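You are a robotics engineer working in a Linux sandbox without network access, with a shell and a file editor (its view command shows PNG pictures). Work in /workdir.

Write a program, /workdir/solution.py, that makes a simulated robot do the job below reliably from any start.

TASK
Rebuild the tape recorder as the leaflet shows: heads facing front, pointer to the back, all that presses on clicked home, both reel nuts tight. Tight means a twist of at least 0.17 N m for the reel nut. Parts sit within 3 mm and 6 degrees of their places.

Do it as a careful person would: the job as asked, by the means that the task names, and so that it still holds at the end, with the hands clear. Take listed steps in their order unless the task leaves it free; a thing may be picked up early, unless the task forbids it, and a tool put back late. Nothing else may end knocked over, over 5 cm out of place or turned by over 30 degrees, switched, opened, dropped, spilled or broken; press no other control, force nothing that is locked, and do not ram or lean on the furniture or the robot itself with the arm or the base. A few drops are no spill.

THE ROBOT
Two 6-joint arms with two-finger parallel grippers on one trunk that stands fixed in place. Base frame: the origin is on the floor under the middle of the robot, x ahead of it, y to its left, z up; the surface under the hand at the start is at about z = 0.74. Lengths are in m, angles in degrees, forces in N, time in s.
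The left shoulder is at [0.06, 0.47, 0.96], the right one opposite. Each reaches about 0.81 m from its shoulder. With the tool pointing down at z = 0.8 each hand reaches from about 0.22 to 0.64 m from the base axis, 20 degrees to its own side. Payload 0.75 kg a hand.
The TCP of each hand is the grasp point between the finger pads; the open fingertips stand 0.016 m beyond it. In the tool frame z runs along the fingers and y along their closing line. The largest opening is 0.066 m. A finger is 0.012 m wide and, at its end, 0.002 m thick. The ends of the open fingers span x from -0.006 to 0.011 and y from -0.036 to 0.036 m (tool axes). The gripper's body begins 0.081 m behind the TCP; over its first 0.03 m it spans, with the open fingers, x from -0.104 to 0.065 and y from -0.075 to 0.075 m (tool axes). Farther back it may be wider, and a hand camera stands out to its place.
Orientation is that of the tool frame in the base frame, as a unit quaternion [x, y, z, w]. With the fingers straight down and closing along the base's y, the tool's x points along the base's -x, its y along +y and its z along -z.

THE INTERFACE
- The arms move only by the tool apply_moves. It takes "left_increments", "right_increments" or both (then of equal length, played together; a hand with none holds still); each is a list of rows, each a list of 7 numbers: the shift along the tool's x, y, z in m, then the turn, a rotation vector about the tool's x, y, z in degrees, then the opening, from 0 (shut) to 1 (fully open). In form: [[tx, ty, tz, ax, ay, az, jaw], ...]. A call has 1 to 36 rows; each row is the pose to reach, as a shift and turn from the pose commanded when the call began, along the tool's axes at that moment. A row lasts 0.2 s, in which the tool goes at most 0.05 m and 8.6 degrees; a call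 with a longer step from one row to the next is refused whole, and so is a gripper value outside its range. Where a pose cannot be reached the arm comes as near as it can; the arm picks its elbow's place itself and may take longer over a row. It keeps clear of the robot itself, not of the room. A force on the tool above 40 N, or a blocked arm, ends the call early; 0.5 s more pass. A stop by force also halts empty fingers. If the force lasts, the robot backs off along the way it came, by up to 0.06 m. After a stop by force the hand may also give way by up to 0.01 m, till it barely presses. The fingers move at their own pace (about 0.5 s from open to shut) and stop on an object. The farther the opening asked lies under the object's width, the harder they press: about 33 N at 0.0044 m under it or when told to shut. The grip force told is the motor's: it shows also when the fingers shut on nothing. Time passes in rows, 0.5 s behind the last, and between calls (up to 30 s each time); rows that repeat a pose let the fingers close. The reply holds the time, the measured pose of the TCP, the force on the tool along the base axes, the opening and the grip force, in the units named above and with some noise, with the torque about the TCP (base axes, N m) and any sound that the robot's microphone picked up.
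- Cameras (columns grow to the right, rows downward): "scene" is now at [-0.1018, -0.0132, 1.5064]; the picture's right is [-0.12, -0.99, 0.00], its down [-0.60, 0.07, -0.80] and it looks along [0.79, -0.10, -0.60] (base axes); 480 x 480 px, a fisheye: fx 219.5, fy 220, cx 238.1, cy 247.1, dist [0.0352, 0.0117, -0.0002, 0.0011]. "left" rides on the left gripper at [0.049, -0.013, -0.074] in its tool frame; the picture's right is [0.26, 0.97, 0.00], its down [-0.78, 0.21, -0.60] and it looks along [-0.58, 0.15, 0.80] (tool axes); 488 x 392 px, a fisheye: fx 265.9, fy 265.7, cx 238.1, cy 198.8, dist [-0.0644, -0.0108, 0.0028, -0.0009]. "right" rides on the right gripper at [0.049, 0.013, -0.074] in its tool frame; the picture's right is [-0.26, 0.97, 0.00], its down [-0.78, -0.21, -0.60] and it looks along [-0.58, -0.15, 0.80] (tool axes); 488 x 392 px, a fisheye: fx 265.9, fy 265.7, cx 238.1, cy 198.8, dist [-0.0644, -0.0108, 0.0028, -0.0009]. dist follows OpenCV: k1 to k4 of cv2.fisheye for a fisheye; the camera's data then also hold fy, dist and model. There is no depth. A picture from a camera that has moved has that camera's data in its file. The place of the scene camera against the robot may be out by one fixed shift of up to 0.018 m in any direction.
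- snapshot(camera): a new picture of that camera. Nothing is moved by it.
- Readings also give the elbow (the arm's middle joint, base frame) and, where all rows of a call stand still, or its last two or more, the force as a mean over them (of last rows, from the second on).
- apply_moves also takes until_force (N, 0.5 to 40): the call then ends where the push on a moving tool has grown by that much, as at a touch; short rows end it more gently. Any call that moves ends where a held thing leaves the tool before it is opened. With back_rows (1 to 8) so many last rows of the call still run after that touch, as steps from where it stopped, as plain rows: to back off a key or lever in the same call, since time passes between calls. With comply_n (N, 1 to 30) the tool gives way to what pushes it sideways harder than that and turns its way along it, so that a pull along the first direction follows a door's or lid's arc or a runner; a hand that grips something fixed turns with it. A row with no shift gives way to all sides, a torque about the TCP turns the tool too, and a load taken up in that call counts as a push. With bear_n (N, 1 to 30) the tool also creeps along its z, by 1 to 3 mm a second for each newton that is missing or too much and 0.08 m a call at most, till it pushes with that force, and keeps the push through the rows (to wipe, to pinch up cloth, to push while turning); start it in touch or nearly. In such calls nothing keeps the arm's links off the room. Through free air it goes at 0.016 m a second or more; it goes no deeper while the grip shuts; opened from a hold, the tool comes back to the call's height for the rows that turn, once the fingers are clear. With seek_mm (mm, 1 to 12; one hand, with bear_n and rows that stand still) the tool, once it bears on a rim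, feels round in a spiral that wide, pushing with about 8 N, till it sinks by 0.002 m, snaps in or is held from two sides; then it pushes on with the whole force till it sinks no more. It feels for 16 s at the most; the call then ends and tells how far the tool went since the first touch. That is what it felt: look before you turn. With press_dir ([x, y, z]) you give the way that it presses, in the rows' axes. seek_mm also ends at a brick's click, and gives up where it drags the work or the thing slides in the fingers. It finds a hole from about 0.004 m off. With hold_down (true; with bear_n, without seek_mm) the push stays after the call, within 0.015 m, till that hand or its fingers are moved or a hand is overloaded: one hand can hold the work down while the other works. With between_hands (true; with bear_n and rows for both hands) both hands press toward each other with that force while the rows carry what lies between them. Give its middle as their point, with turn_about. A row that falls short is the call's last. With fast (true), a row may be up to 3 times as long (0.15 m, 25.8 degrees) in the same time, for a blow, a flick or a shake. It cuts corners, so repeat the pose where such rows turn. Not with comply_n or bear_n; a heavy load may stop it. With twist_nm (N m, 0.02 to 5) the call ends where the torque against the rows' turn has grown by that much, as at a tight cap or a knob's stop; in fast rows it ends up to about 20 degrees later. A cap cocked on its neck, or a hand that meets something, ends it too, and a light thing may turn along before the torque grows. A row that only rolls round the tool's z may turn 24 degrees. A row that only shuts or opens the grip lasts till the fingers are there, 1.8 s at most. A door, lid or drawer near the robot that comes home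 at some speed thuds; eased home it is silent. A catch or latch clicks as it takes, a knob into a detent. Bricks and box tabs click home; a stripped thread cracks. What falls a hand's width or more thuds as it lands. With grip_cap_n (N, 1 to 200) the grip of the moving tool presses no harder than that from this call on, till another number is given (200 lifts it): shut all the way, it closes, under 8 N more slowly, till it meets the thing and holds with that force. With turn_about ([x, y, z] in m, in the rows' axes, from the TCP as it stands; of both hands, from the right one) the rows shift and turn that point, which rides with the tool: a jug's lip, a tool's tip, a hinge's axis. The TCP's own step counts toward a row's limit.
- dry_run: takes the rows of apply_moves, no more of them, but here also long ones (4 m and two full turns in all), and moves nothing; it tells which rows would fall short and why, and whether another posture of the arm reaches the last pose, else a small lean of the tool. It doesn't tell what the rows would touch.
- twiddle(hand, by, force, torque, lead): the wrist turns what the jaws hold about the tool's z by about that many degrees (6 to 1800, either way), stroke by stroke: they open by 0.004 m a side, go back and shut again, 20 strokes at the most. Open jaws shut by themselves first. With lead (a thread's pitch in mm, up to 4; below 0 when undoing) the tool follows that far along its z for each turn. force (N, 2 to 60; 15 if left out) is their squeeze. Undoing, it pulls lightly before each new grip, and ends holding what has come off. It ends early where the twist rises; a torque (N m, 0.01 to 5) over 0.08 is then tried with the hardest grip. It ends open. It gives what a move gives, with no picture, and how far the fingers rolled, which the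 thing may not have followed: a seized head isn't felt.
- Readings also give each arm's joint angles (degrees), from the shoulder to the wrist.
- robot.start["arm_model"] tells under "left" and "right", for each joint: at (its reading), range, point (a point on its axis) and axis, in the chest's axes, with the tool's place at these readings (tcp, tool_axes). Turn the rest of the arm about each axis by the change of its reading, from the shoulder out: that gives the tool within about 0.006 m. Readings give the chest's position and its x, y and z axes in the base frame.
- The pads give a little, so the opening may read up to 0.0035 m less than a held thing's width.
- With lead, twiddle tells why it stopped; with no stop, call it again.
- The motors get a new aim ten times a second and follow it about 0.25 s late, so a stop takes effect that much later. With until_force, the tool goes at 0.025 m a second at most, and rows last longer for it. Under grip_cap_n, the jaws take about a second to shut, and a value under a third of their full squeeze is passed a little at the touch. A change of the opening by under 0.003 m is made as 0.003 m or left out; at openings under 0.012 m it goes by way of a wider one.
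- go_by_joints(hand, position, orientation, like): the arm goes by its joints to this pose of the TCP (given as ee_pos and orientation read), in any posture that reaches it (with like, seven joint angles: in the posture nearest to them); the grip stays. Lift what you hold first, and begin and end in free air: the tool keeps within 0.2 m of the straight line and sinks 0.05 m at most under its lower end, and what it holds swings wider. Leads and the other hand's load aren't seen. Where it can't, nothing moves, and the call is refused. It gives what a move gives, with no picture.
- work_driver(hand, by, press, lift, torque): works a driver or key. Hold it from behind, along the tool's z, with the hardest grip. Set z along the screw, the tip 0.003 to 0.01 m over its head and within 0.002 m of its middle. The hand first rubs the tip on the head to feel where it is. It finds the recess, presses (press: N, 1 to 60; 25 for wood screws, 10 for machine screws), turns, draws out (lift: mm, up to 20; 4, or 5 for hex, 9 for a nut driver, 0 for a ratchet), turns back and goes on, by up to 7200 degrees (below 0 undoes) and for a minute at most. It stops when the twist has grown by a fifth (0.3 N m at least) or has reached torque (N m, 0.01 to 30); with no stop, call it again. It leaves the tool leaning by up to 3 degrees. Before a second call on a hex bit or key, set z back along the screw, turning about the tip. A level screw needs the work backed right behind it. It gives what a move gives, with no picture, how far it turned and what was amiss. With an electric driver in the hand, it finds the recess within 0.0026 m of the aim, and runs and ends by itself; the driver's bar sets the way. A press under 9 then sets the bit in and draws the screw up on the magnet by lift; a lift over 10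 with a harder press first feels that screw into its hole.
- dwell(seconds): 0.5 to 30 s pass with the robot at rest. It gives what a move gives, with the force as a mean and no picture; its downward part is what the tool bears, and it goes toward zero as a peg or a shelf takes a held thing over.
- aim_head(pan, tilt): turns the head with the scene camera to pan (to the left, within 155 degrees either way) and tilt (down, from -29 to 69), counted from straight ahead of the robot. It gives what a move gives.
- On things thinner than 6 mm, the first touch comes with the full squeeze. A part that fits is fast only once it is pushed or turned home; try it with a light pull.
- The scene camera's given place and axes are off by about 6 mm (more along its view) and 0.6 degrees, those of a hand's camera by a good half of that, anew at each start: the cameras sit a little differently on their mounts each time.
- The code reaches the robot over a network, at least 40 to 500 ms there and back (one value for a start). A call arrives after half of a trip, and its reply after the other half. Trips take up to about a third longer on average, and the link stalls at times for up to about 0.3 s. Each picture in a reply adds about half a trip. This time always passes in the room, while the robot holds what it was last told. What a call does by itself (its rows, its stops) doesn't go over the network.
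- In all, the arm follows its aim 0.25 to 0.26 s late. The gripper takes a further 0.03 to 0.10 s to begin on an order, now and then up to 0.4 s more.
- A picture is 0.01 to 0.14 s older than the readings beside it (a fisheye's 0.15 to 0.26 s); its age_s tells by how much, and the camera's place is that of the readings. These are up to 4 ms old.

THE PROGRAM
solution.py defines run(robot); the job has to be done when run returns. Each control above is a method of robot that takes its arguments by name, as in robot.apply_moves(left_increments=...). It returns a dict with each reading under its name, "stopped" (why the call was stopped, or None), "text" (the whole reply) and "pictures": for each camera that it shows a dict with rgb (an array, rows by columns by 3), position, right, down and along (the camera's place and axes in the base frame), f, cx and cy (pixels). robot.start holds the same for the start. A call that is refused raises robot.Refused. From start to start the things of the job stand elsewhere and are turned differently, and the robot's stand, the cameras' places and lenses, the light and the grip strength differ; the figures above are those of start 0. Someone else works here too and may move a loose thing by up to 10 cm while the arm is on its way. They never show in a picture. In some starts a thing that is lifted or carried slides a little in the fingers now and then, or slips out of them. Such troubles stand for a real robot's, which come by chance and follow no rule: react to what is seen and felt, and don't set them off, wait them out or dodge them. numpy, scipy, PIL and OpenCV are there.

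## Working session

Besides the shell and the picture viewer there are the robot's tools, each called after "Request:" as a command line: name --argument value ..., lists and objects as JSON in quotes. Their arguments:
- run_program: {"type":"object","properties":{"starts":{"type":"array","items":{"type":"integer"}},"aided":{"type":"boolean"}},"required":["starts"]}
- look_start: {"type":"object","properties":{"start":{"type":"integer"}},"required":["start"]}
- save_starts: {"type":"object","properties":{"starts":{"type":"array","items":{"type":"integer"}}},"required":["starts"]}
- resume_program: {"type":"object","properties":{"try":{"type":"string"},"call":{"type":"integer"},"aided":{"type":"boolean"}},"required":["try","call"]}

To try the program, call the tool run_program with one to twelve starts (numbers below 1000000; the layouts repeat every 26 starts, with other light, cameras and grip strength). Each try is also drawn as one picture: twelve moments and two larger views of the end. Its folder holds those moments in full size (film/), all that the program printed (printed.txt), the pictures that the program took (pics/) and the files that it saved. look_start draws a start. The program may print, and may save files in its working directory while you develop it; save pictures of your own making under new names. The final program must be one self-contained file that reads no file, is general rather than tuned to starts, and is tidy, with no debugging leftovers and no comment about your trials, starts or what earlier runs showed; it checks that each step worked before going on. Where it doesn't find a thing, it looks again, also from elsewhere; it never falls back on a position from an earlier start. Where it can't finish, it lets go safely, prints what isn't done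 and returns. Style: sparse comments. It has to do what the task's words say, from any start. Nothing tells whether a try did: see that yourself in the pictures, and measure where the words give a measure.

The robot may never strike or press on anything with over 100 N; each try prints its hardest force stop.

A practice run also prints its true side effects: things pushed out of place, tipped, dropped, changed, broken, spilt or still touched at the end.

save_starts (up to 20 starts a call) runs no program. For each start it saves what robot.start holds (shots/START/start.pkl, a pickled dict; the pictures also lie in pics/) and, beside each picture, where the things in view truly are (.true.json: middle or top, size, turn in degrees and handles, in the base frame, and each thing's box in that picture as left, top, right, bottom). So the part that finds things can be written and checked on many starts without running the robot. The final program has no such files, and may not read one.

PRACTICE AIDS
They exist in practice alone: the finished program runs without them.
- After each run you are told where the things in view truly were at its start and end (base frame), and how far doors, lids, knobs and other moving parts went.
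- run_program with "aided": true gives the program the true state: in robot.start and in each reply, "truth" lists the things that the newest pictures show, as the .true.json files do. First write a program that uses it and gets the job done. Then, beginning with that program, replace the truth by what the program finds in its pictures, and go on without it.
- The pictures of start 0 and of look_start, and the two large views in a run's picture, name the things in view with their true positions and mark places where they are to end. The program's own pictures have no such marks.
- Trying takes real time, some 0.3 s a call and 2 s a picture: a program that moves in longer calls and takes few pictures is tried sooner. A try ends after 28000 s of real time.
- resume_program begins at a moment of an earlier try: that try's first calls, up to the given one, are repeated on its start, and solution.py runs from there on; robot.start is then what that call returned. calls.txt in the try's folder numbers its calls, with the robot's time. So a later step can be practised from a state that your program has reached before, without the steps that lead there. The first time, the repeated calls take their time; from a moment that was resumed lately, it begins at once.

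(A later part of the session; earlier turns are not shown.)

```bash
cd /workdir && cat src/work.py
```

```text
# ---------------------------------------------------------------- picking and fitting

SEEN = 0.42
SUNK, SHORT = 3.4 * MM, 6 * MM


def spin_play(kind):
    """How far a part may be turned from where it is thought to be; no play where a turn cannot be seen."""
    return 0.02 if kind in ROUND and kind != 'knob' else 3


class Hold:
    """A part in a hand; `grip` is the tool's pose in the part's frame."""

    def __init__(self, arm, part, grip):
        self.arm, self.part, self.grip = arm, part, grip

    @property
    def T(self):
        return self.arm.tool @ inv(self.grip)

    @property
    def outline(self):
        ends = np.vstack([s.points[s.ends] for s in BULKS[self.part.kind]])
        points = ends[:, 0] + (ends[:, 1] - ends[:, 0]) * np.linspace(0, 1, 7)[:, None, None]
        return apply(inv(self.grip), points.reshape(-1, 3))

    def tool(self, frame, height=0.0, offset=(0, 0)):
        """The tool pose that has the part over a frame."""
        return shifted(frame, [*offset, height]) @ self.grip

    def offset(self, frame):
        return self.T[:3, 3] - frame[:3, 3]

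    def refit(self, view, others):
        """See how the part sits in the fingers; it may have slid."""
        play = np.linalg.inv(spring((1.5, 0.2, 1.5), (0.5, 1.2, 0.7), self.arm.tool[:3, :3]))
        if self.part.kind == 'knob':
            play[3:, 3:] += np.outer(self.T[:3, 2], self.T[:3, 2]) * (2.5 * DEG) ** 2
        T, share = track(view, self.part.kind, self.T, np.linalg.inv(play), others)
        tell_refit(self, [(share, T)])  #D
        if share > SEEN:
            self.grip = inv(T) @ self.arm.tool


class Feel:
    """Where a part will drop onto its post, judged by where it has landed: lower on the chamfer round its hole."""

    places = np.stack(np.meshgrid(*[np.linspace(-4, 4, 33)] * 2), -1).reshape(-1, 2) * MM
    chamfers, levels = np.array([0.8, 1.4, 2.0, 2.7, 3.4])[:, None] * MM, np.linspace(-6, 6, 41) * MM

    def __init__(self):
        self.landings, self.weights = np.zeros((0, 3)), np.zeros(0)

    def add(self, landing):
        self.landings, self.weights = np.vstack([self.landings, landing]), np.r_[self.weights, 1]

    def age(self, shift):
        """A new picture has moved the map; what was felt before it counts less."""
        self.landings, self.weights = self.landings + shift, self.weights * 0.6

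    def judge(self):
        """The best place to try next, and the level of the post's top."""
        def prior(d, spread):
            return -3 * np.log1p((d / spread) ** 2 / 4)
        odds = prior(np.linalg.norm(self.places, axis=1), 1.0 * MM) + prior(self.levels, 1.2 * MM)[:, None, None] + 0 * self.chamfers
        for landing, weight in zip(self.landings, self.weights):
            r = np.linalg.norm(self.places - landing[:2], axis=1)
            miss = landing[2] - self.levels[:, None, None] + 0.9 * np.maximum(self.chamfers - r, 0)
            odds += weight * np.log((np.exp(-0.5 * (miss / (0.35 * MM)) ** 2) + 0.03) * (1 - 0.9 * np.exp(-0.5 * (r / (0.5 * MM)) ** 2)))
        belief = np.exp(odds - odds.max())
        chance = ndimage.gaussian_filter(belief.sum((0, 1)).reshape(33, 33), 2.5, mode='constant')
        return self.places[chance.argmax()], np.average(self.levels, weights=belief.sum((1, 2)))


class Fitter(Cell):
    """Takes the parts to their seats."""

    def __init__(self, robot):
        super().__init__(robot)
        self.hold, self.dice = None, np.random.default_rng(0)

    def whim(self, troubles):
        """Random costs, so that a plan that has failed is not simply made again."""
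        return lambda shape: self.dice.random(shape) * 0.4 * troubles

    def surroundings(self, part):
        return [(BENCH, np.eye(4))] + self.things(part)

    def check_hold(self):
        """Look at the part in the fingers; gives how far that has moved the hand's known place."""
        hold, before = self.hold, self.hold.arm.tool
        hold.refit(self.look(hold.arm, hold), self.surroundings(hold.part))
        return apply(hold.arm.tool, PAD) - apply(before, PAD)

    def reach_round(self, arm, grasp, opening):
        """Lower the fingers round a part."""
        above = shifted(grasp, Z * 0.018)
        arm.go(above, jaw=min(opening / JAW, 1), rest=2)
        arm.settle(above, 0.0012, 2)
        arm.go(grasp, 0.008, free=False)
        if arm.miss(grasp) < 0.006:
            arm.settle(grasp, 0.0015, 2, free=False)
            arm.settle(grasp, 0.0025, 2, free=False)

    def take(self, arm, grasp, width, kind):
        tell(arm, 'at the grasp %s' % (gap(grasp, arm.tool)[:3] / MM))  #D
        if arm.miss(grasp) > 0.0045:
            raise Trouble('the fingers did not get round the %s' % kind)
        arm.grip(0)
        if not -0.005 < arm.opening - width < 0.003:
            tell(arm, 'shut')  #D
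            raise Trouble('the fingers did not get hold of the %s' % kind)

    def pick(self, part, arm, grasp, width, slack):
        grip, part.inspected = inv(part.T) @ grasp, False
        self.travel(arm, shifted(grasp, Z * 0.035))
        play, spin = 0.02 if part.level else 1.0, spin_play(part.kind) if abs(part.T[2, 2]) > 0.9 else 3
        T, share = track(self.look(arm), part.kind, part.T, spring((1.5, 1.5, 0.2 + 0.3 * play), (play, play, spin)), self.surroundings(part))
        tell_part('sighted %.2f %s' % (share, gap(part.T, T) / U6), part.kind, T)  #D
        if share < SEEN:
            raise Trouble('the %s is not where it was' % part.kind)
        part.put(T)
        grasp = T @ grip
        self.reach_round(arm, grasp, width + slack)
        self.take(arm, grasp, width, part.kind)
        arm.width = arm.opening
        d = gap(pose(PAD), inv(grasp) @ arm.tool @ pose(PAD)) * [1, 0, 1, 0, 1, 0]
        self.hold = Hold(arm, part, grip @ nudged(pose(PAD), d) @ pose(-PAD))
        arm.go(shifted(arm.tool, Z * 0.016), 0.006, free=False, rest=0)
        self.rise(arm, 0.016)
        self.check_hold()

    def rise(self, arm, height, **options):
        path = arm.line(shifted(arm.tool, Z * height), 0.01)
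        path = path[~np.isnan(path).any(1)]
        if len(path):
            arm.follow(path, **options)

    def withdraw(self, arm):
        """Open the fingers a little and draw them straight up."""
        arm.follow([arm.q], free=False)
        if arm.jaw == 0:
            arm.grip(arm.opening + DROP_GAP)
        arm.go(shifted(arm.tool, Z * 0.02), 0.007, free=False, rest=0)
        self.rise(arm, 0.015)

    def let_go(self):
        hold, self.hold = self.hold, None
        hold.part.put(hold.T)
        hold.arm.width = 0.0
        self.withdraw(hold.arm)

    def set_down(self, frame):
        hold, arm = self.hold, self.hold.arm
        self.travel(arm, hold.tool(frame, 0.02), hold)
        self.check_hold()
        arm.settle(hold.tool(frame, 0.007), 0.0015, 3)
        for depth in (0.001, 0.003):
            if hold.offset(frame)[2] > 0.001:
                arm.go(hold.tool(frame, -depth), 0.004, free=False, rest=2)
        tell(arm, 'set down %s' % (hold.offset(frame) / MM))  #D
        if np.linalg.norm(hold.offset(frame)) > 0.007:
            raise Trouble('the %s does not come down on the bench' % hold.part.kind)
        self.let_go()

    def dip(self, top, aim, level):
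        """Lower the held part onto the top of its post at one place; gives where it lands."""
        hold, arm = self.hold, self.hold.arm
        high, low = max(level, 0) + 0.003, min(level, 0) - 0.0055
        way = [(high, hold.offset(top)[:2]), (high, aim)] + [(z, aim) for z in high + (low - high) * np.array([0.06, 0.24, 0.47, 0.7, 1])]
        arm.follow(arm.through([hold.tool(top, z, p) for z, p in way]), free=False)
        tell(arm, 'peck %s aim %s level %.1f landed %s' % (hold.part.kind, aim / MM, level / MM, hold.offset(top) / MM))  #D
        return hold.offset(top)

    def peck(self, top, feel, wobble):
        """Dip the part here and there, turned a little this way and that, until it sinks onto its post."""
        hold, lag = self.hold, np.zeros(2)
        for _ in range(9):
            (aim, level), turned = feel.judge(), top @ pose(R=about_z(self.dice.normal() * wobble))
            landed = self.dip(turned, aim - lag, level)
            if -SUNK < landed[2] - level < -0.0014:
                hold.arm.go(hold.tool(turned, level - 0.008, landed[:2]), 0.003, push=-Z * 4, free=False)
                landed = hold.offset(top)
                tell(hold.arm, '  deeper %s' % (landed / MM))  #D
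            if landed[2] < level - SUNK:
                return True
            feel.add(landed)
            lag += 0.3 * (landed[:2] - aim)
        return False

    def push(self, arm, goal, forces):
        """Push down ever harder until something clicks or the hand slides off."""
        for force in forces:
            astray = np.linalg.norm(gap(goal, arm.tool)[:2]) > 0.004
            if arm.clicked or astray or not arm.go(goal, push=-Z * force, free=False, rest=2):
                break
            tell(arm, 'push %d %s' % (force, gap(goal, arm.tool)[:3] / MM))  #D

    def sink(self, frame, entry, clicks, feel):
        """Take a part that has found its post down to its seat; tells whether it is far enough on to be let go."""
        hold, arm = self.hold, self.hold.arm
        axis, level = hold.offset(frame)[:2], feel.judge()[1]
        arm.go(hold.tool(frame, min(level, 0) - 0.001, axis), 0.005, free=False)
        tell(arm, 'down %s' % (hold.offset(frame) / MM))  #D
        keyed_out = hold.part.kind == 'knob' and hold.offset(frame)[2] - level > 0.0035
        if clicks and not keyed_out:
            self.push(arm, hold.tool(frame, min(level, 0) - 0.002, axis), (8, 13, 18))
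        for _ in range(6 * (entry > 0.02)):
            height = hold.offset(frame)[2]
            if not 0.0025 < height - level < entry - 0.006:
                break
            aside = axis + self.dice.normal(size=2) * 0.0008
            way = [(height + 0.002, axis), (height + 0.002, aside)] + [(z, aside) for z in np.linspace(height, max(height - 0.008, -0.003), 3)]
            arm.follow(arm.through([hold.tool(frame, z, p) for z, p in way]), free=False)
            tell(arm, 'wiggle %s' % (hold.offset(frame) / MM))  #D
        if arm.clicked:
            return True
        if clicks:
            feel.age(self.check_hold())
            level = feel.judge()[1]
        feel.add(hold.offset(frame) - Z * entry)
        if hold.offset(frame)[2] - level > min(entry - SUNK, max(0.003, entry - 0.01)):
            return False
        if entry < SHORT:
            self.check_hold()
            tell(arm, 'seen %s' % (hold.offset(frame) / MM))  #D
        return entry > SHORT or np.linalg.norm(hold.offset(frame)[:2]) < 0.0026

    def engage(self, frame, entry, clicks):
        """Bring the held part from above its post down onto it."""
        hold, arm, feel, top = self.hold, self.hold.arm, Feel(), shifted(frame, Z * entry)
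        for attempt in range(4):
            feel.age(self.check_hold())
            tell_part('over', hold.part.kind, hold.T)  #D
            arm.settle(hold.tool(top, 0.004), 0.001, 3)
            if entry < SHORT:
                # So short a drop can only be told from the level of the top, felt beside the hole.
                feel.add(self.dip(top, 0.004 * arm.tool[:2, 1], 0.0))
            if self.peck(top, feel, attempt * 0.0005 / RADII[hold.part.kind]) and self.sink(frame, entry, clicks, feel):
                return
            arm.go(hold.tool(top, 0.008, hold.offset(top)[:2]), 0.005, free=False, rest=0)
            arm.settle(hold.tool(top, 0.012), 0.001, 3)
        raise Trouble('the %s does not go onto its post' % hold.part.kind)

    def thumb(self, part, forces, opening=0.0):
        """Press a part down with the fingertips; gives the arm that did it."""
        top = apply(part.T, MIDDLES[part.kind] * [1, 1, 2])
        tips = [4.3 * MM, 0, 0.016] - np.outer(np.sign(FACINGS[:, 2, 0].round(2)) * 4.9 * MM, X)
        tools, relief = touching(top, tips), self.relief()
        lean = (np.arccos(-tools[:, 2, 2].clip(-1, 1)) / (35 * DEG)) ** 2
        cost = np.array([posture_cost(arm, tools) + room_cost(relief, raised(tools, 0.001), opening) + lean + 0.5 * arm.parked
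                         + 0.3 * np.nan_to_num(np.abs(arm.joints(tools) - arm.q)).max(1) for arm in self.arms])
        if not np.isfinite(cost.min()):
            raise Trouble('no hand can press on the %s' % part.kind)
        a, k = np.unravel_index(cost.argmin(), cost.shape)
        arm, tool = self.arms[a], tools[k]
        self.travel(arm, shifted(tool, Z * 0.025))
        self.look(arm)
        arm.clicked = False
        arm.go(shifted(tool, Z * 0.02), jaw=opening / JAW, rest=3)
        arm.settle(shifted(tool, Z * 0.005), 0.001, 3)
        self.push(arm, tool, forces)
        arm.follow([arm.q], free=False)
        self.rise(arm, 0.03, free=False)
        return arm

    def height_on(self, arm, part, frame, entry):
        """How high above its seat a part is seen on its post."""
        arm.grip(JAW)
        view, taken = self.look(arm), []
        for _ in range(4):
            if view:
                play = spring((1.2, 1.2, 1.2), (0.6, 0.6, spin_play(part.kind)))
                fits = [track(view, part.kind, shifted(frame, Z * h), play, self.surroundings(part)) for h in np.arange(0, entry - 0.002, 0.006)]
                shares = [share - 0.02 * bool(i) - (np.linalg.norm(gap(frame, T)[:2]) > 0.003) for i, (T, share) in enumerate(fits)]
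                tell_part('on post %s %s' % (np.array(shares) * 100, gap(frame, fits[np.argmax(shares)][0]) / U6), part.kind, fits[np.argmax(shares)][0])  #D
                if max(shares) > SEEN:
                    return gap(frame, fits[np.argmax(shares)][0])[2]
                taken.append(view)
            view = self.look_at(frame[:3, 3], 0.165, taken)
        raise Trouble('the %s is not on its post' % part.kind)

    def mount(self, frame, entry, clicks):
        """Put the held part on its seat and make sure that it is home."""
        hold, arm, part = self.hold, self.hold.arm, self.hold.part
        self.travel(arm, hold.tool(frame, entry + 0.012), hold)
        arm.clicked = False
        try:
            self.engage(frame, entry, clicks)
        except Slip as slip:
            print('Looking where it went: %s.' % slip)
        self.let_go()
        for presses in range(3):
            if clicks and arm.clicked:
                if part.kind in HEADS and not presses:
                    # A head may click while it still leans.
                    part.put(frame)
                    with suppress(Trouble):
                        self.thumb(part, (6, 17))
                break
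            height = self.height_on(arm, part, frame, entry)
            part.put(shifted(frame, Z * height))
            if height < 0.003 and (presses == 2 or not clicks):
                break
            if presses == 2:
                part.inspected = True
                raise Trouble('the %s does not go home' % part.kind)
            arm = self.thumb(part, (6, 14, 20, 25)) if clicks else self.thumb(part, (6,), min(RADII[part.kind], 0.024))
        part.put(frame)
        after_mount(self, arm, part)  #D

    def put_aside(self):
        """Leave the held part on a free spot, the way up that it is held or was found."""
        hold = self.hold
        kind, relief = hold.part.kind, self.relief(hold.part)
        ways = [(S @ T)[:3, :3] for T in (hold.T, hold.part.T) for S in spins(24)]
        spots = [p for p in free_spots(kind, relief, self.between) if p[2] < 0.001]
        frames = np.array([resting(kind, R, p[2] / MM, p, Z) for p in spots for R in ways]).reshape(-1, 4, 4)
        cost = handling(hold.arm, raised(frames, 0.002), hold.grip[None], np.array([hold.arm.opening]), relief, DROP_GAP)[:, 0]
        if not np.isfinite(cost).any():
            raise Trouble('there is no place for the %s' % kind)
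        self.set_down(frames[(cost - frames[:, 2, 2] + self.whim(2)(cost.shape)).argmin()])

    def recover(self):
        """Get the hands empty and off the work."""
        for _ in range(3):
            if self.hold and self.hold.arm.width:
                with suppress(Trouble):
                    self.put_aside()
        if self.hold:
            hold, self.hold = self.hold, None
            relief = self.relief(hold.part)
            if hold.arm.width:
                with suppress(Trouble):
                    hold.arm.go(shifted(hold.arm.tool, -Z * relief.room(hold.arm.tool, hold.outline, 0)), 0.005, free=False)
            hold.arm.width = 0.0
            hold.part.put(pose([*hold.T[:2, 3], relief.height(hold.T[:3, 3], 0)]))
        for arm in self.arms:
            if not arm.parked:
                with suppress(Trouble):
                    self.withdraw(arm)

    def fit(self, kind, seats, entry, clicks):
        """Bring one part of this kind to one of the seats; gives the part."""
        troubles = 0
        for move in range(16):
            place, whim = None, self.whim(max(troubles, move - 3))
            try:
                part = self.choose(kind)
                place = part.middle
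                arm, grasp, release, width, final, slack = plan_move(self.arms, part, seats, self.relief(), self.between, whim)
                frame = release @ inv(grasp) @ part.T
                self.pick(part, arm, grasp, width, slack)
                place = None
                if final:
                    self.mount(frame, entry * MM, clicks)
                    self.loose.remove(part)
                    self.fitted.append(part)
                    return part
                self.set_down(frame)
            except Trouble as trouble:
                print('Trying again: %s.' % trouble)
                troubles += 1
                self.letdowns += [] if place is None else [place]
                self.recover()
        raise Lost('the %s could not be fitted' % kind)

    def nut_height(self, arm, nut):
        """The height at which a nut is seen, or else believed to be."""
        T, share = track(self.look(arm), 'nut', nut.T, spring((0.7, 0.7, 1.0), (0.5, 0.5, 0.02)), self.surroundings(nut))
        tell_part('nut seen %.2f dz %.1f' % (share, (T[2, 3] - nut.T[2, 3]) / MM), 'nut', T)  #D
        return (T if share > SEEN else nut.T)[2, 3]

    def screw(self, nut, bottom, troubles):
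        """Turn a nut down its thread, stroke by stroke, until it has resisted three times running."""
        arm, grip, span = best_stroke(self.arms, nut.T, self.relief(), self.whim(troubles))
        width = HOLDS['nut'][0][2] * MM

        def tool(turned=0.0, height=0.0):
            return shifted(nut.T, Z * height) @ pose(R=about_z(-turned)) @ grip

        def swing(goal, height=0.0, **options):
            now = -gap(tool(), arm.tool)[5]
            angles = np.linspace(now, goal, int(abs(goal - now) / (7.5 * DEG)) + 2)[1:]
            return arm.follow(arm.through([tool(a, height) for a in angles]), **options)

        self.travel(arm, tool(0, 0.03))
        self.look(arm)
        self.reach_round(arm, tool(), width + 0.009)
        stops, total = 0, 0.0
        for stroke in range(1, int(22 * np.pi / span)):
            arm.settle(tool(), 0.002, 2)
            arm.settle(tool(), 0.003, 3)
            self.take(arm, tool(), width, 'nut')
            down = nut.T[2, 3] < bottom + 0.002
            if down and (stops > 2 or total > 17 * np.pi):
                swing(min(span, 35 * DEG), free=False)
                tell(arm, 'FIRM %s torque %s' % (gap(tool(), arm.tool) / U6, arm.torque * 100))  #D
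                return self.withdraw(arm)
            if stops > 3:
                raise Trouble('the nut binds on its thread')
            swing(span, -0.0005, free=False, twist_nm=0.2)
            stops, turned = (stops + 1) * bool(arm.reply['stopped']), -gap(tool(), arm.tool)[5]
            tell(arm, 'stroke %d turned %.0f off %s torque %s' % (stroke, turned / DEG, gap(tool(turned), arm.tool) / U6, arm.torque * 100))  #D
            total += turned
            arm.grip(width + 0.009)
            swing(0.0)
            height = nut.T[2, 3] - PITCH * turned / (2 * np.pi)
            if stops or stroke % 6 == 0:
                height += 0.5 * (self.nut_height(arm, nut) - height)
            nut.T[2, 3] = np.clip(height, bottom, bottom + THREAD)
        raise Trouble('the nut does not get tight')

    def tighten(self, nut):
        bottom = nut.T[2, 3] - THREAD
        for troubles in range(5):
            try:
                return self.screw(nut, bottom, troubles)
            except Trouble as trouble:
                print('Trying again: %s.' % trouble)
                self.recover()
        raise Lost('a nut could not be tightened')

    def do_step(self, kind, seats, entry, clicks):
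        while seats:
            print('=====', kind); DEV.keep(self)  #D
            part = self.fit(kind, seats, entry, clicks)
            seats = [seat for seat in seats if np.linalg.norm(seat[:2, 3] - part.T[:2, 3]) > 0.01]
            if kind == 'nut':
                self.tighten(part)
            self.wanted.remove(kind)

    def clear_off(self):
        if self.hold:
            self.recover()
        for arm in 2 * self.arms:
            with suppress(Trouble):
                self.park(arm)
```

```bash
cd /workdir && cat src/cell.py src/grips.py src/plan.py
```

```text
# ---------------------------------------------------------------- looking and moving about

HAND_POINTS = np.vstack([both_sides(TIP_POINTS, JAW), both_sides(SHANK_POINTS, JAW), BODY_POINTS])
FACINGS = np.array([facing(h * DEG, a * DEG) for h in range(-180, 180, 15) for a in (-45, -35, -25, -12, 0, 12, 25, 35, 45)])
TOUR = [np.array([x, y * side, 0]) * MM for side in (1, -1) for x, y in (
    (-170, 0), (-180, 150), (-180, 290), (-170, 420), (-40, 400), (110, 380), (130, 230), (-20, 230))]
NOOKS = [np.array(p) * MM for p in ((-50, 70, DECK), (-50, -70, DECK), (50, 70, DECK), (50, -70, DECK),
                                    (160, 110, 0), (160, -110, 0), (0, 500, 0), (0, -500, 0))]
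TRUNK = [box(-200, 185, -700, 700, 700, 850, BLACK)]
HOLDERS = [np.array([*p, 16]) * MM for p in STANDS + SLOTS]


def touching(point, tips):
    """Tool poses of all facings that have the tool's points `tips` at a point."""
    tools = np.tile(np.eye(4), (len(FACINGS), 1, 1))
    tools[:, :3, :3] = FACINGS
    tools[:, :3, 3] = point - (FACINGS @ np.asarray(tips)[..., None])[..., 0]
    return tools


def raised(tools, height):
    return tools + pose(Z * height) - np.eye(4)


class Cell:
    """The two arms and what is known about the bench."""

    def __init__(self, robot):
        bench = find_bench(View(robot.start['pictures']['scene']))
        self.arms, self.between = [Arm(robot, name, bench) for name in ('left', 'right')], -bench[1, 3]
        self.backdrop = [([box(195, 400, -220, 220, TABLE, 320, WHITE, trust=0)], np.eye(4))]
        self.loose, self.fitted = [], []
        self.wanted = [kind for kind, seats, _, _ in STEPS for _ in seats]
        self.last_seen, self.letdowns = {}, []
        for arm in self.arms:
            view = View(robot.start['pictures'][arm.name])
            arm.find_mount(view)
            locate(arm, arm.placed(view))

    def fixtures(self, but=None):
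        return self.backdrop + [(BULKS[part.kind], part.T) for part in self.fitted if part is not but]

    def things(self, but=None):
        return self.fixtures(but) + [(SHAPES[part.kind], part.T) for part in self.loose if part is not but]

    def relief(self, but=None):
        return Relief([(BENCH, np.eye(4)), (TRUNK, self.arms[0].base)] + self.things(but))

    def move(self, arm, goal, hold=None):
        relief = self.relief(hold and hold.part)
        outline, step, jaw = (np.vstack([HAND_POINTS, hold.outline]), 0.025, 0.0) if hold else (HAND_POINTS, 0.035, 1.0)
        for _ in range(2):
            if arm.follow(route(arm, goal, relief, outline, step), jaw):
                tell(arm, 'travel miss %s' % (gap(goal, arm.tool) / U6))  #D
                return
            tell(arm, 'TRAVEL CUT %s' % (gap(goal, arm.tool) / U6))  #D
            if arm.reply['stopped']:
                raise Trouble('the %s hand was stopped on its way' % arm.name)
        if arm.miss(goal) > 0.012:
            raise Trouble('the %s hand does not get to its goal' % arm.name)

    def park(self, arm):
        if not arm.parked:
            self.move(arm, arm.base @ pose([0.33, arm.side * 0.45, 0.98], facing(0)))
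            arm.parked = True

    def travel(self, arm, goal, hold=None):
        for other in self.arms:
            if other is not arm:
                self.park(other)
        arm.parked = False
        self.move(arm, goal, hold)

    def look(self, arm, hold=None):
        """A picture from the hand's camera, located on the bench."""
        view = arm.picture()
        bare = list(view.riders)
        if hold:
            view.riders.append((BULKS[hold.part.kind], inv(hold.grip @ arm.mount)))
        before = view.T  #D
        landmarks = [(LANDMARKS[part.kind], part.T) for part in self.fitted if part.kind in LANDMARKS]
        view.support = locate(arm, view, landmarks, self.things(hold and hold.part))
        view.riders = bare
        noted_view(self, arm, view, before, hold)  #D
        return view

    def look_at(self, p, distance, taken=(), axis=None):
        """A view of a point that differs from those taken, along the axis if one is given; None if there is none."""
        relief, options = self.relief(), []
        for arm in self.arms:
            gaze = unit(PAD + X * 0.008 - arm.mount[:3, 3])
            tools, rays = touching(p, arm.mount[:3, 3] + gaze * distance), FACINGS @ gaze
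            cost = posture_cost(arm, tools) + room_cost(relief, raised(tools, -0.01), JAW) + 0.5 * arm.parked
            cost += (np.arccos(-rays[:, 2]) / (20 * DEG) - 1.1) ** 2 if axis is None else (np.abs(rays @ axis) / 0.12 - 6) ** 2
            cost += 0.3 * np.nan_to_num(np.abs(arm.joints(tools) - arm.q)).max(1)
            cost += 0.5 * unit(rays * [1, 1, 0]) @ unit(p * [1, 0.6, 0])
            cost += 10 * (cast(p + Z * 0.02, -rays, [(BENCH, np.eye(4))] + self.backdrop)[3] >= 0)
            for view in taken:
                cost += 3 * np.exp(-((rays - unit(p - view.T[:3, 3])) ** 2).sum(1) / 0.2)
            options.append((cost.min(), arm, tools[cost.argmin()]))
        cost, arm, tool = min(options, key=lambda o: o[0])
        if not np.isfinite(cost):
            return None
        try:
            self.travel(arm, tool)
        except Trouble as trouble:
            print('Looking from elsewhere: %s.' % trouble)
        view = self.look(arm)
        return view if view.support else None

    def views(self, points, distance, taken=(), axis=None):
        views = []
        for p in points:
            near = [v for v in [*taken, *views] if angle(p - v.T[:3, 3], v.T[:3, 2]) < 25 * DEG]
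            views += filter(None, [self.look_at(p, distance, near, axis)])
        return views

    def strikes(self, p):
        """How often taking a part from this place has failed."""
        return sum(np.linalg.norm(p - q) < 0.015 for q in self.letdowns)

    def take_stock(self, views, hints=(), reach=np.inf):
        """Bring the list of loose parts up to date with these views, within reach of the first hint."""
        sights = [Sight(view, self.fixtures()) for view in views]

        def gone(part):
            p = part.middle
            near = [s for s in best_sights(sights, p) if s.shows(p, RADII[part.kind]) > 0.8 and s.pixel(p) < 1.1]
            return near and max(s.worth(part.kind, part.T) for s in near) < 0.15 * part.evidence

        def admits(p):
            return self.strikes(p) < 3 and (np.isinf(reach) or np.linalg.norm(p - hints[0]) < reach)

        kept = [part for part in self.loose if not gone(part)]
        self.last_seen.update({part.kind: part.middle for part in self.loose if part not in kept})
        found = find_parts(sights, self.wanted, kept, hints, admits)
        tell_stock(self, kept, found)  #D
        self.loose = sort_out(kept + found, self.wanted)

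    def survey(self):
        views = [view for view in [self.look_at(p, 0.24) for p in TOUR] if view]
        if not views:
            raise Lost('the bench is not in sight')
        self.backdrop = [(LEAFLET, find_leaflet(views))]
        self.take_stock(views, HOLDERS)

    def inspect(self, part):
        """Find a part anew in close views; in more of them if it could be taken for something else."""
        p, views, here, end_on = part.middle, [], [part], False
        self.last_seen[part.kind] = p
        for _ in range(3):
            views += self.views([p] * 2, 0.165, views, part.T[:3, 2] if end_on else None)
            if views:
                self.loose = [other for other in self.loose if other not in here]
                self.take_stock(views, [p], 0.13)
                here = [other for other in self.loose if np.linalg.norm(other.middle - p) < 0.015]
            if not here or end_on:
                break
            # Only a look at its ends tells which way a cap lies.
            part = here[0]
            end_on = part.kind == 'cap' and abs(part.T[2, 2]) < 0.5
            if not end_on and (part.lead > CLEAR_LEAD or len(views) > 2):
                break
        self.letdowns += [] if here else [p]
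        for other in here:
            other.inspected = True

    def has(self, kind):
        return any(part.kind == kind for part in self.loose)

    def search(self, kind):
        """Look for a missing kind, first where it was last seen."""
        last = self.last_seen.get(kind, NOOKS[4])
        points = [last] * 2 + sorted(TOUR + NOOKS, key=lambda p: np.linalg.norm(p - last))
        taken = []
        for i in range(0, 2 * len(points), 2):
            if i == len(points):
                self.letdowns.clear()
            taken += self.views((2 * points)[i:i + 2], 0.22, taken)
            self.take_stock(taken[-3:], HOLDERS * (kind in HEADS + REELS))
            if self.has(kind):
                return
        raise Lost('the %s is nowhere to be seen' % kind)

    def choose(self, kind):
        """A loose part of this kind whose place is well known."""
        for _ in range(14):
            self.loose = [part for part in self.loose if self.strikes(part.middle) < 3]
            if not self.has(kind):
                self.search(kind)
            part = min((p for p in self.loose if p.kind == kind), key=lambda p: (self.strikes(p.middle), not p.inspected, p.tilt))
            if part.inspected:
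                return part
            self.inspect(part)
        raise Lost('the %s cannot be made out' % kind)


class Lost(Exception):
    """The job cannot go on."""


# ---------------------------------------------------------------- choosing grips

# Where the fingers can take each kind: heading (degrees), middle and width (mm).
HOLDS = {
    **dict.fromkeys(HEADS, [(a, (-1.2, 0, 10.5), 15.4) for a in (0, 180)] + [(a, (-3, 0, 10.5), 18.2) for a in (90, 270)]),
    'cover': [(a, (0, 0, 7.5), 37.4) for a in (90, 270)], 'pinch roller': [(0, (0, 0, 7), 26)],
    'guide roller': [(0, (0, 0, 7), 19.5)], 'cap': [(0, (0, 0, 6), 14.7)], 'knob': [(0, (0, 0, 9.5), 22)],
    'platform': [(0, (0, 0, 6.5), 52.2)], 'nut': [(0, (0, 0, 9), 24.4)],
    **{kind: [(a + b, (*ring(0, 0, 2.5, 0, 1, a * DEG)[0, :2], 6), width) for a in (0, 120, 240) for b in (0, 180)]
       for kind, width in zip(REELS, (56, 43.8))}}
ROUND = [kind for kind in HOLDS if len(HOLDS[kind]) == 1]
PICK_GAP, DROP_GAP = 0.011, 0.007
REGRIP_COST = 2.0


def spins(n, first=0.0):
    return np.array([pose(R=about_z(first + 2 * np.pi * i / n)) for i in range(n)])


def grips_of(kind, cramped):
    """Tool poses in the part's frame, the widths that they hold and their cost; off-centre ones too if cramped."""
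    holds = [(about_z(a * DEG), middle, width, 0) for a, middle, width in HOLDS[kind]]
    if RADII[kind] < 0.025:
        low, high = POINTS[kind][:, 2].min() / MM, POINTS[kind][:, 2].max() / MM
        holds.append((turn(X * np.pi / 2), (0, 0, (low + high) / 2), high - low, 1.0))
    elif kind == 'cover' and cramped:
        holds += [(R @ turn(X * a * DEG), (0, 0, 9), width, 2.0) for R, _, width, _ in holds for a in (14, -14)]
    offsets = [(0, 0, 0)] + cramped * [(x, 0, z) for x, z in ((0, 3), (3.5, 0), (-3.5, 0), (3.5, 3), (-3.5, 3))]
    leans = [facing(0, a * DEG) for a in range(-180, 180, 5)]
    table = [(pose(np.array(middle) * MM - R @ L @ (PAD + np.array(d) * MM), R @ L), width * MM, cost + 0.25 * np.linalg.norm(d))
             for R, middle, width, cost in holds for d in offsets for L in leans]
    return [np.array(column) for column in zip(*table)]


def handling(arm, frames, grips, widths, relief, slack):
    """The cost of holding a part at each of these poses by each grip."""
    upward = frames[:, None, 2:3, :3] @ grips[:, :3, :3]
    i, j = np.nonzero((upward[..., 0, 2] < -0.15) & (np.abs(upward[..., 0, 1]) < 0.65))
    tools = frames[i] @ grips[j]
    cost = posture_cost(arm, tools) + (np.arccos(-tools[:, 2, 2].clip(-1, 1)) / (45 * DEG)) ** 2 + 8 * tools[:, 2, 1] ** 2
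    cost += 1.5 * (1 + tools[:, 2, :3] @ arm.gaze) ** 2
    for width in np.unique(widths):
        live = np.isfinite(cost) & (widths[j] == width)
        cost[live] += room_cost(relief, tools[live], min(width + slack, JAW))
    table = np.full(upward.shape[:2], np.inf)
    table[i, j] = cost
    return table


def free_spots(kind, relief, between):
    """Level places where a part can be put down; `between` is the y that both arms reach equally."""
    grid = np.stack(np.meshgrid(np.arange(-0.17, 0.125, 0.01), np.arange(-0.36, 0.365, 0.01), [0]), -1).reshape(-1, 3)
    around = grid[:, None] + np.vstack([ring(0, 0, r, 0, 24) for r in np.linspace(0, min(RADII[kind], 0.027) + 0.012, 8)])
    heights = relief.height(around, 1)
    grid[:, 2] = heights.max(1)
    grid = grid[np.ptp(heights, axis=1) < 0.0002]
    wishes = [(-0.155, between + d, 0) for d in (0, 0.07, -0.07)]
    wishes += [(x, s * y, 0) for x, y in ((-0.13, 0.22), (-0.02, 0.21), (-0.12, 0.32)) for s in (1, -1)]
    if kind in HEADS:
        wishes += [(x, y, DECK * MM) for x, y in ((-0.09, 0.06), (-0.09, -0.045), (0.005, 0.118), (0.005, -0.118))]
    spots = []
    for wish in wishes:
        level = grid[np.abs(grid[:, 2] - wish[2]) < 0.0002]
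        if len(level):
            spots.append(level[np.linalg.norm(level - wish, axis=1).argmin()])
    return np.unique(spots, axis=0)


def layovers(kind, spots, relief):
    """Poses in which a part can be left, as groups of equivalent frames."""
    if kind in HEADS:
        ways = [[S[:3, :3] @ turn(X * a * DEG)] for a in (90, -90, 180) for S in spins(24)]
    elif kind not in ROUND:
        ways = [[S[:3, :3]] for S in spins(24)]
    else:
        ways = [spins(24)[:, :3, :3]]
        if RADII[kind] < 0.02:
            ways += [S[:3, :3] @ about_y(np.pi / 2) @ spins(4)[:, :3, :3] for S in spins(12)]
    groups = [[resting(kind, R, p[2] / MM, p, Z) for R in way] for p in spots for way in ways]
    if RADII[kind] > 0.03:
        sole = POINTS[kind] * [1.08, 1.08, 0]
        sole = (sole[::3, None] + (sole[None, ::5] - sole[::3, None]) * np.linspace(0, 1, 9)[:, None, None, None]).reshape(-1, 3)
        groups = [g for g in groups if np.ptp(relief.height(apply(g[0], sole), 1)) < 0.0002]
    return np.array([T for g in groups for T in g]).reshape(-1, 4, 4), np.cumsum([0] + [len(g) for g in groups])[:-1]


def unoriented(kind, frames):
    """The knob has to stand before its pointer can be read."""
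    return (kind == 'knob') & (frames[..., 2, 2] < 0.99)


def best_stroke(arms, frame, relief, whim):
    """The arm, the first grip and the angle of a long and easy clockwise turn of the nut at this frame."""
    grips, widths, extra = grips_of('nut', False)
    steep = (extra == 0) & (grips[:, 2, 2] < -0.5)
    grips, turns, strokes = grips[steep], spins(36)[::-1], []
    for arm in arms:
        cost = handling(arm, frame @ turns, grips, widths[steep], relief, 0.008) + whim((1, len(grips)))
        q = np.nan_to_num(arm.joints((frame @ turns)[:, None] @ grips))
        worst, onward = cost, np.where(np.abs(q - np.roll(q, 1, 0)).max(2) < 30 * DEG, cost, np.inf)
        for n in range(1, 13):
            worst = np.maximum(worst, np.roll(onward, -n, 0))
            i, g = np.unravel_index(worst.argmin(), worst.shape)
            strokes.append((np.log(n) - 0.35 * worst[i, g], arm, turns[i] @ grips[g], n * 10 * DEG))
    merit, *stroke = max(strokes, key=lambda s: s[0])
    if not np.isfinite(merit):
        raise Trouble('no hand can turn the nut')
    print('   stroke', stroke[0].name, describe(frame @ stroke[1]), 'span', stroke[2] / DEG, 'merit %.2f' % merit)  #D
    return stroke


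def plan_move(arms, part, seats, relief, between, whim, cramped=False):
    """The next pick and place toward one of the seats: arm, grasp, release, width, and whether it ends seated."""
    kind, T = part.kind, part.T
    grips, widths, extra = grips_of(kind, cramped)
    turns = spins(24, np.arctan2(T[2, 1], T[2, 0])) if kind in ROUND else spins(1)
    here = T @ turns
    ends = turns if kind == 'knob' else spins(1 if kind in HEADS else 2 if kind == 'cover' else 24)
    there = np.concatenate([seat @ ends for seat in seats])
    start = np.array([handling(arm, here, grips, widths, relief, DROP_GAP if cramped else PICK_GAP) for arm in arms]) + extra
    start += whim((2, 1, len(grips)))
    used = (extra < 0.1) | np.isfinite(start).any((0, 1))
    grips, widths, extra, start = grips[used], widths[used], extra[used], start[..., used]
    goal = np.array([handling(arm, there, grips, widths, relief, DROP_GAP) for arm in arms]) + 2 * extra
    goal += whim((2, 1, len(grips))) + 1.5 * (1 + grips[:, 2, 2])
    direct = start + (goal if kind == 'knob' else goal.min(1, keepdims=True))
    a, k, g = np.unravel_index(direct.argmin(), direct.shape)
    cost = np.inf if unoriented(kind, T) else direct.min()
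    move = arms[a], here[k] @ grips[g], there[k if kind == 'knob' else goal[a, :, g].argmin()] @ grips[g], widths[g], True
    if cost > REGRIP_COST + goal.min() + start.min():
        frames, first = layovers(kind, free_spots(kind, relief, between), relief)
        if len(first):
            each = np.array([handling(arm, frames, grips, widths, relief, PICK_GAP) for arm in arms])
            rest = np.minimum.reduceat(each, first, axis=1) + whim((1, len(first), 1))
            onward = goal.min(1, keepdims=True) + np.where(unoriented(kind, frames[first]), np.inf, 0)[:, None]
            for _ in range(3):
                value = REGRIP_COST + (rest + onward + extra).min((0, 2))
                onward = np.minimum(onward, (rest + value[:, None]).min(1, keepdims=True))
            total = start.min(1)[:, None] + rest + value[:, None]
            if total.min() < cost:
                cost = total.min()
                a, n, g = np.unravel_index(total.argmin(), total.shape)
                frame = frames[first[n] + each[a, first[n]:np.r_[first, len(frames)][n + 1], g].argmin()]
                move = arms[a], here[start[a, :, g].argmin()] @ grips[g], frame @ grips[g], widths[g], False
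    if np.isfinite(cost):
        print('   plan %s cost %.1f %s %s w %.0f' % (kind, cost, move[0].name, 'SEAT' if move[4] else 'rest', move[3] / MM), describe(move[1]), '->', describe(move[2]), 'cramped' * cramped)  #D
        return (*move, DROP_GAP if cramped else PICK_GAP)
    if cramped:
        raise Trouble('no hand can take the %s to its place' % kind)
    return plan_move(arms, part, seats, relief, between, whim, True)


# ---------------------------------------------------------------- room for the hand

PAD = np.array([4.3, 0, 13.5]) * MM
DOWN = np.diag([-1.0, 1, -1])


def facing(heading, lean=0.0):
    """Tool axes: fingers down, leaning forward along the heading, the camera behind them."""
    return about_z(heading) @ about_y(-lean) @ DOWN


def hull_points(a, b, step):
    """Points on the skin between two rectangles (z, x0, x1, y0, y1), in mm."""
    points = []
    for t in np.linspace(0, 1, int(abs(a[0] - b[0]) / step) + 2):
        z, x0, x1, y0, y1 = np.array(a) + (np.array(b) - a) * t
        x, y = np.meshgrid(np.linspace(x0, x1, int((x1 - x0) / step) + 2), np.linspace(y0, y1, int((y1 - y0) / step) + 2))
        skin = np.ones(x.shape, bool)
        skin[1:-1, 1:-1] = t == 0
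        points.append(np.c_[x[skin], y[skin], np.full(skin.sum(), z)])
    return np.vstack(points) * MM


TIP_POINTS = hull_points((16, -0.6, 9.2, 0, 1.7), (0, -6.5, 12.3, 1.6, 8.8), 3.5)
SHANK_POINTS = np.vstack([hull_points((-4, -8, 13, 2, 10.6), (-38, -20.3, 19.7, 5.4, 25.7), 6),
                          hull_points((-40, -21, 28, 6, 27), (-70, -28, 28, 7, 28), 9)])
BODY_POINTS = np.vstack([hull_points((-70, 43, 65, -26, 26), (-92, 43, 65, -26, 26), 9),
                         hull_points((-75, -26, 20, -75, 75), (-102, -26, 20, -75, 75), 12),
                         hull_points((-97, -105, -30, -23, 23), (-135, -105, -30, -23, 23), 12),
                         hull_points((-135, -40, 40, -35, 35), (-230, -40, 40, -35, 35), 24)])


def both_sides(points, opening):
    points = points + [0, opening / 2, 0]
    return np.vstack([points, points * [1, -1, 1]])


class Relief:
    """The height of all that stands on the table, per millimetre, widened by three margins."""

    corner, size = np.array([-0.42, -0.64]), (800, 1280)

    def __init__(self, placed):
        z = np.full(self.size, TABLE * MM, np.float32)
        for p in sorted((apply(T, s.points) for solids, T in placed for s in solids), key=lambda p: p[:, 2].max()):
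            cells = ((p[:, :2] - self.corner) / MM).round().astype(np.int32)[:, ::-1]
            cv2.fillConvexPoly(z, cv2.convexHull(np.ascontiguousarray(cells)), float(p[:, 2].max()))
        self.maps = [cv2.dilate(z, cv2.getStructuringElement(cv2.MORPH_ELLIPSE, (k, k))) for k in (3, 9)]
        self.maps.append(cv2.dilate(z, np.ones((25, 25), np.uint8)))

    def height(self, points, margin):
        i = np.clip(((points[..., :2] - self.corner) / MM + 0.5).astype(int), 0, np.array(self.size) - 1)
        return self.maps[margin][i[..., 0], i[..., 1]]

    def room(self, tools, points, margin):
        """For each tool pose, the least height of these tool points over the relief."""
        if tools.ndim == 3 and len(tools) > 200:
            return np.concatenate([self.room(half, points, margin) for half in np.array_split(tools, 2)])
        p = points @ np.swapaxes(tools[..., :3, :3], -1, -2) + tools[..., None, :3, 3]
        return (p[..., 2] - self.height(p, margin)).min(-1)


def posture_cost(arm, tools):
    """What it costs the arm to stand at these poses; infinite where it can't, or can't rise from them."""
    q = arm.joints(tools)
    above = tools.copy()
    above[..., 2, 3] += 0.04
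    free = np.minimum(q - JOINT_LOW, JOINT_HIGH - q) / DEG
    cost = np.clip(1 - free / [15, 16, 24, 15, 17, 12], 0, 1) ** 2 @ [1, 1.5, 2.2, 1, 1.3, 0.8] + 0.1 * q[..., 3] ** 2 + 0.03 * q[..., 5] ** 2
    return np.where((free > 0).all(-1) & arm.reaches(above, 3 * DEG), cost, np.inf)


def room_cost(relief, tools, opening):
    """What it costs to have the hand at these poses for lack of room; infinite where it would hit something."""
    tips, shanks = both_sides(TIP_POINTS, opening), both_sides(SHANK_POINTS, opening)
    cost = np.where(relief.room(tools, tips, 0) > -0.0003, 0.0, np.inf)
    for points, margin, least, ample, price in (
            (shanks, 0, 0.001, 0.001, 0), (BODY_POINTS, 0, 0.003, 0.016, 0.6), (BODY_POINTS, 1, -1, 0.008, 2.5),
            (np.vstack([tips, shanks]), 1, -1, 0, 0.6), (BODY_POINTS, 2, -1, 0.008, 0.6)):
        live = np.isfinite(cost)
        room = relief.room(tools[live], points, margin)
        cost[live] += np.where(room < least, np.inf, price * np.clip((ample - room) / 0.008, 0, 1))
    return cost


def paced(path, tools, step):
    """Joint readings at even steps along a path, easing in and out."""
    length = np.maximum(np.linalg.norm(np.diff(tools[:, :3, 3], axis=0), axis=1) / step,
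                        np.abs(np.diff(path, axis=0)).max(1) / (6.5 * DEG))
    s = np.r_[0, np.cumsum(length + 1e-6)]
    speed = np.minimum(1, 0.35 * np.minimum(np.arange(1, int(s[-1]) + 5), np.arange(int(s[-1]) + 4, 0, -1)))
    at = np.cumsum(speed) * s[-1] / speed.sum()
    return np.stack([np.interp(at, s, path[:, j]) for j in range(6)], 1)


def route(arm, goal, relief, outline, step, margin=0.014):
    """Joint readings to the goal: straight up, over all that is in the way, and straight down."""
    def rise(T):
        lift = np.clip(margin - relief.room(T, outline, 2), 0, 0.12)
        tools = np.array([shifted(T, Z * h) for h in np.linspace(0, lift, int(lift / 0.005) + 1)])
        return arm.joints(tools[:max(1, np.cumprod(arm.reaches(tools, 8 * DEG)).sum())])
    up, down = rise(arm.place(arm.q)), rise(nudged(goal, -arm.drift))
    if np.isnan(down).any():
        raise Trouble('the %s hand cannot reach its goal' % arm.name)
    up[0] = arm.q
    n = int(np.abs(down[-1] - up[-1]).max() / DEG) + 2
    cruise = np.linspace(up[-1], down[-1], n)
    way = np.cumsum(np.linalg.norm(np.diff([arm.place(q)[:3, 3] for q in [cruise[0], *cruise]], axis=0), axis=1))
    ramp, lift = 2 * np.maximum(np.abs(way - way[:, None]) - 0.02, 0), np.zeros(n)
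    for _ in range(25):
        raised = cruise - np.outer(lift, np.eye(6)[1])
        short = margin - 0.004 - relief.room(np.array([arm.place(q) for q in raised]), outline, 2)
        if short.max() < 0:
            break
        lift = (lift + np.where(short > 0, np.clip(short, 0.008, 0.03), 0) - ramp).max(1)
    path = np.vstack([up, raised, down[::-1]])
    return paced(path, np.array([arm.place(q) for q in path]), step)
```

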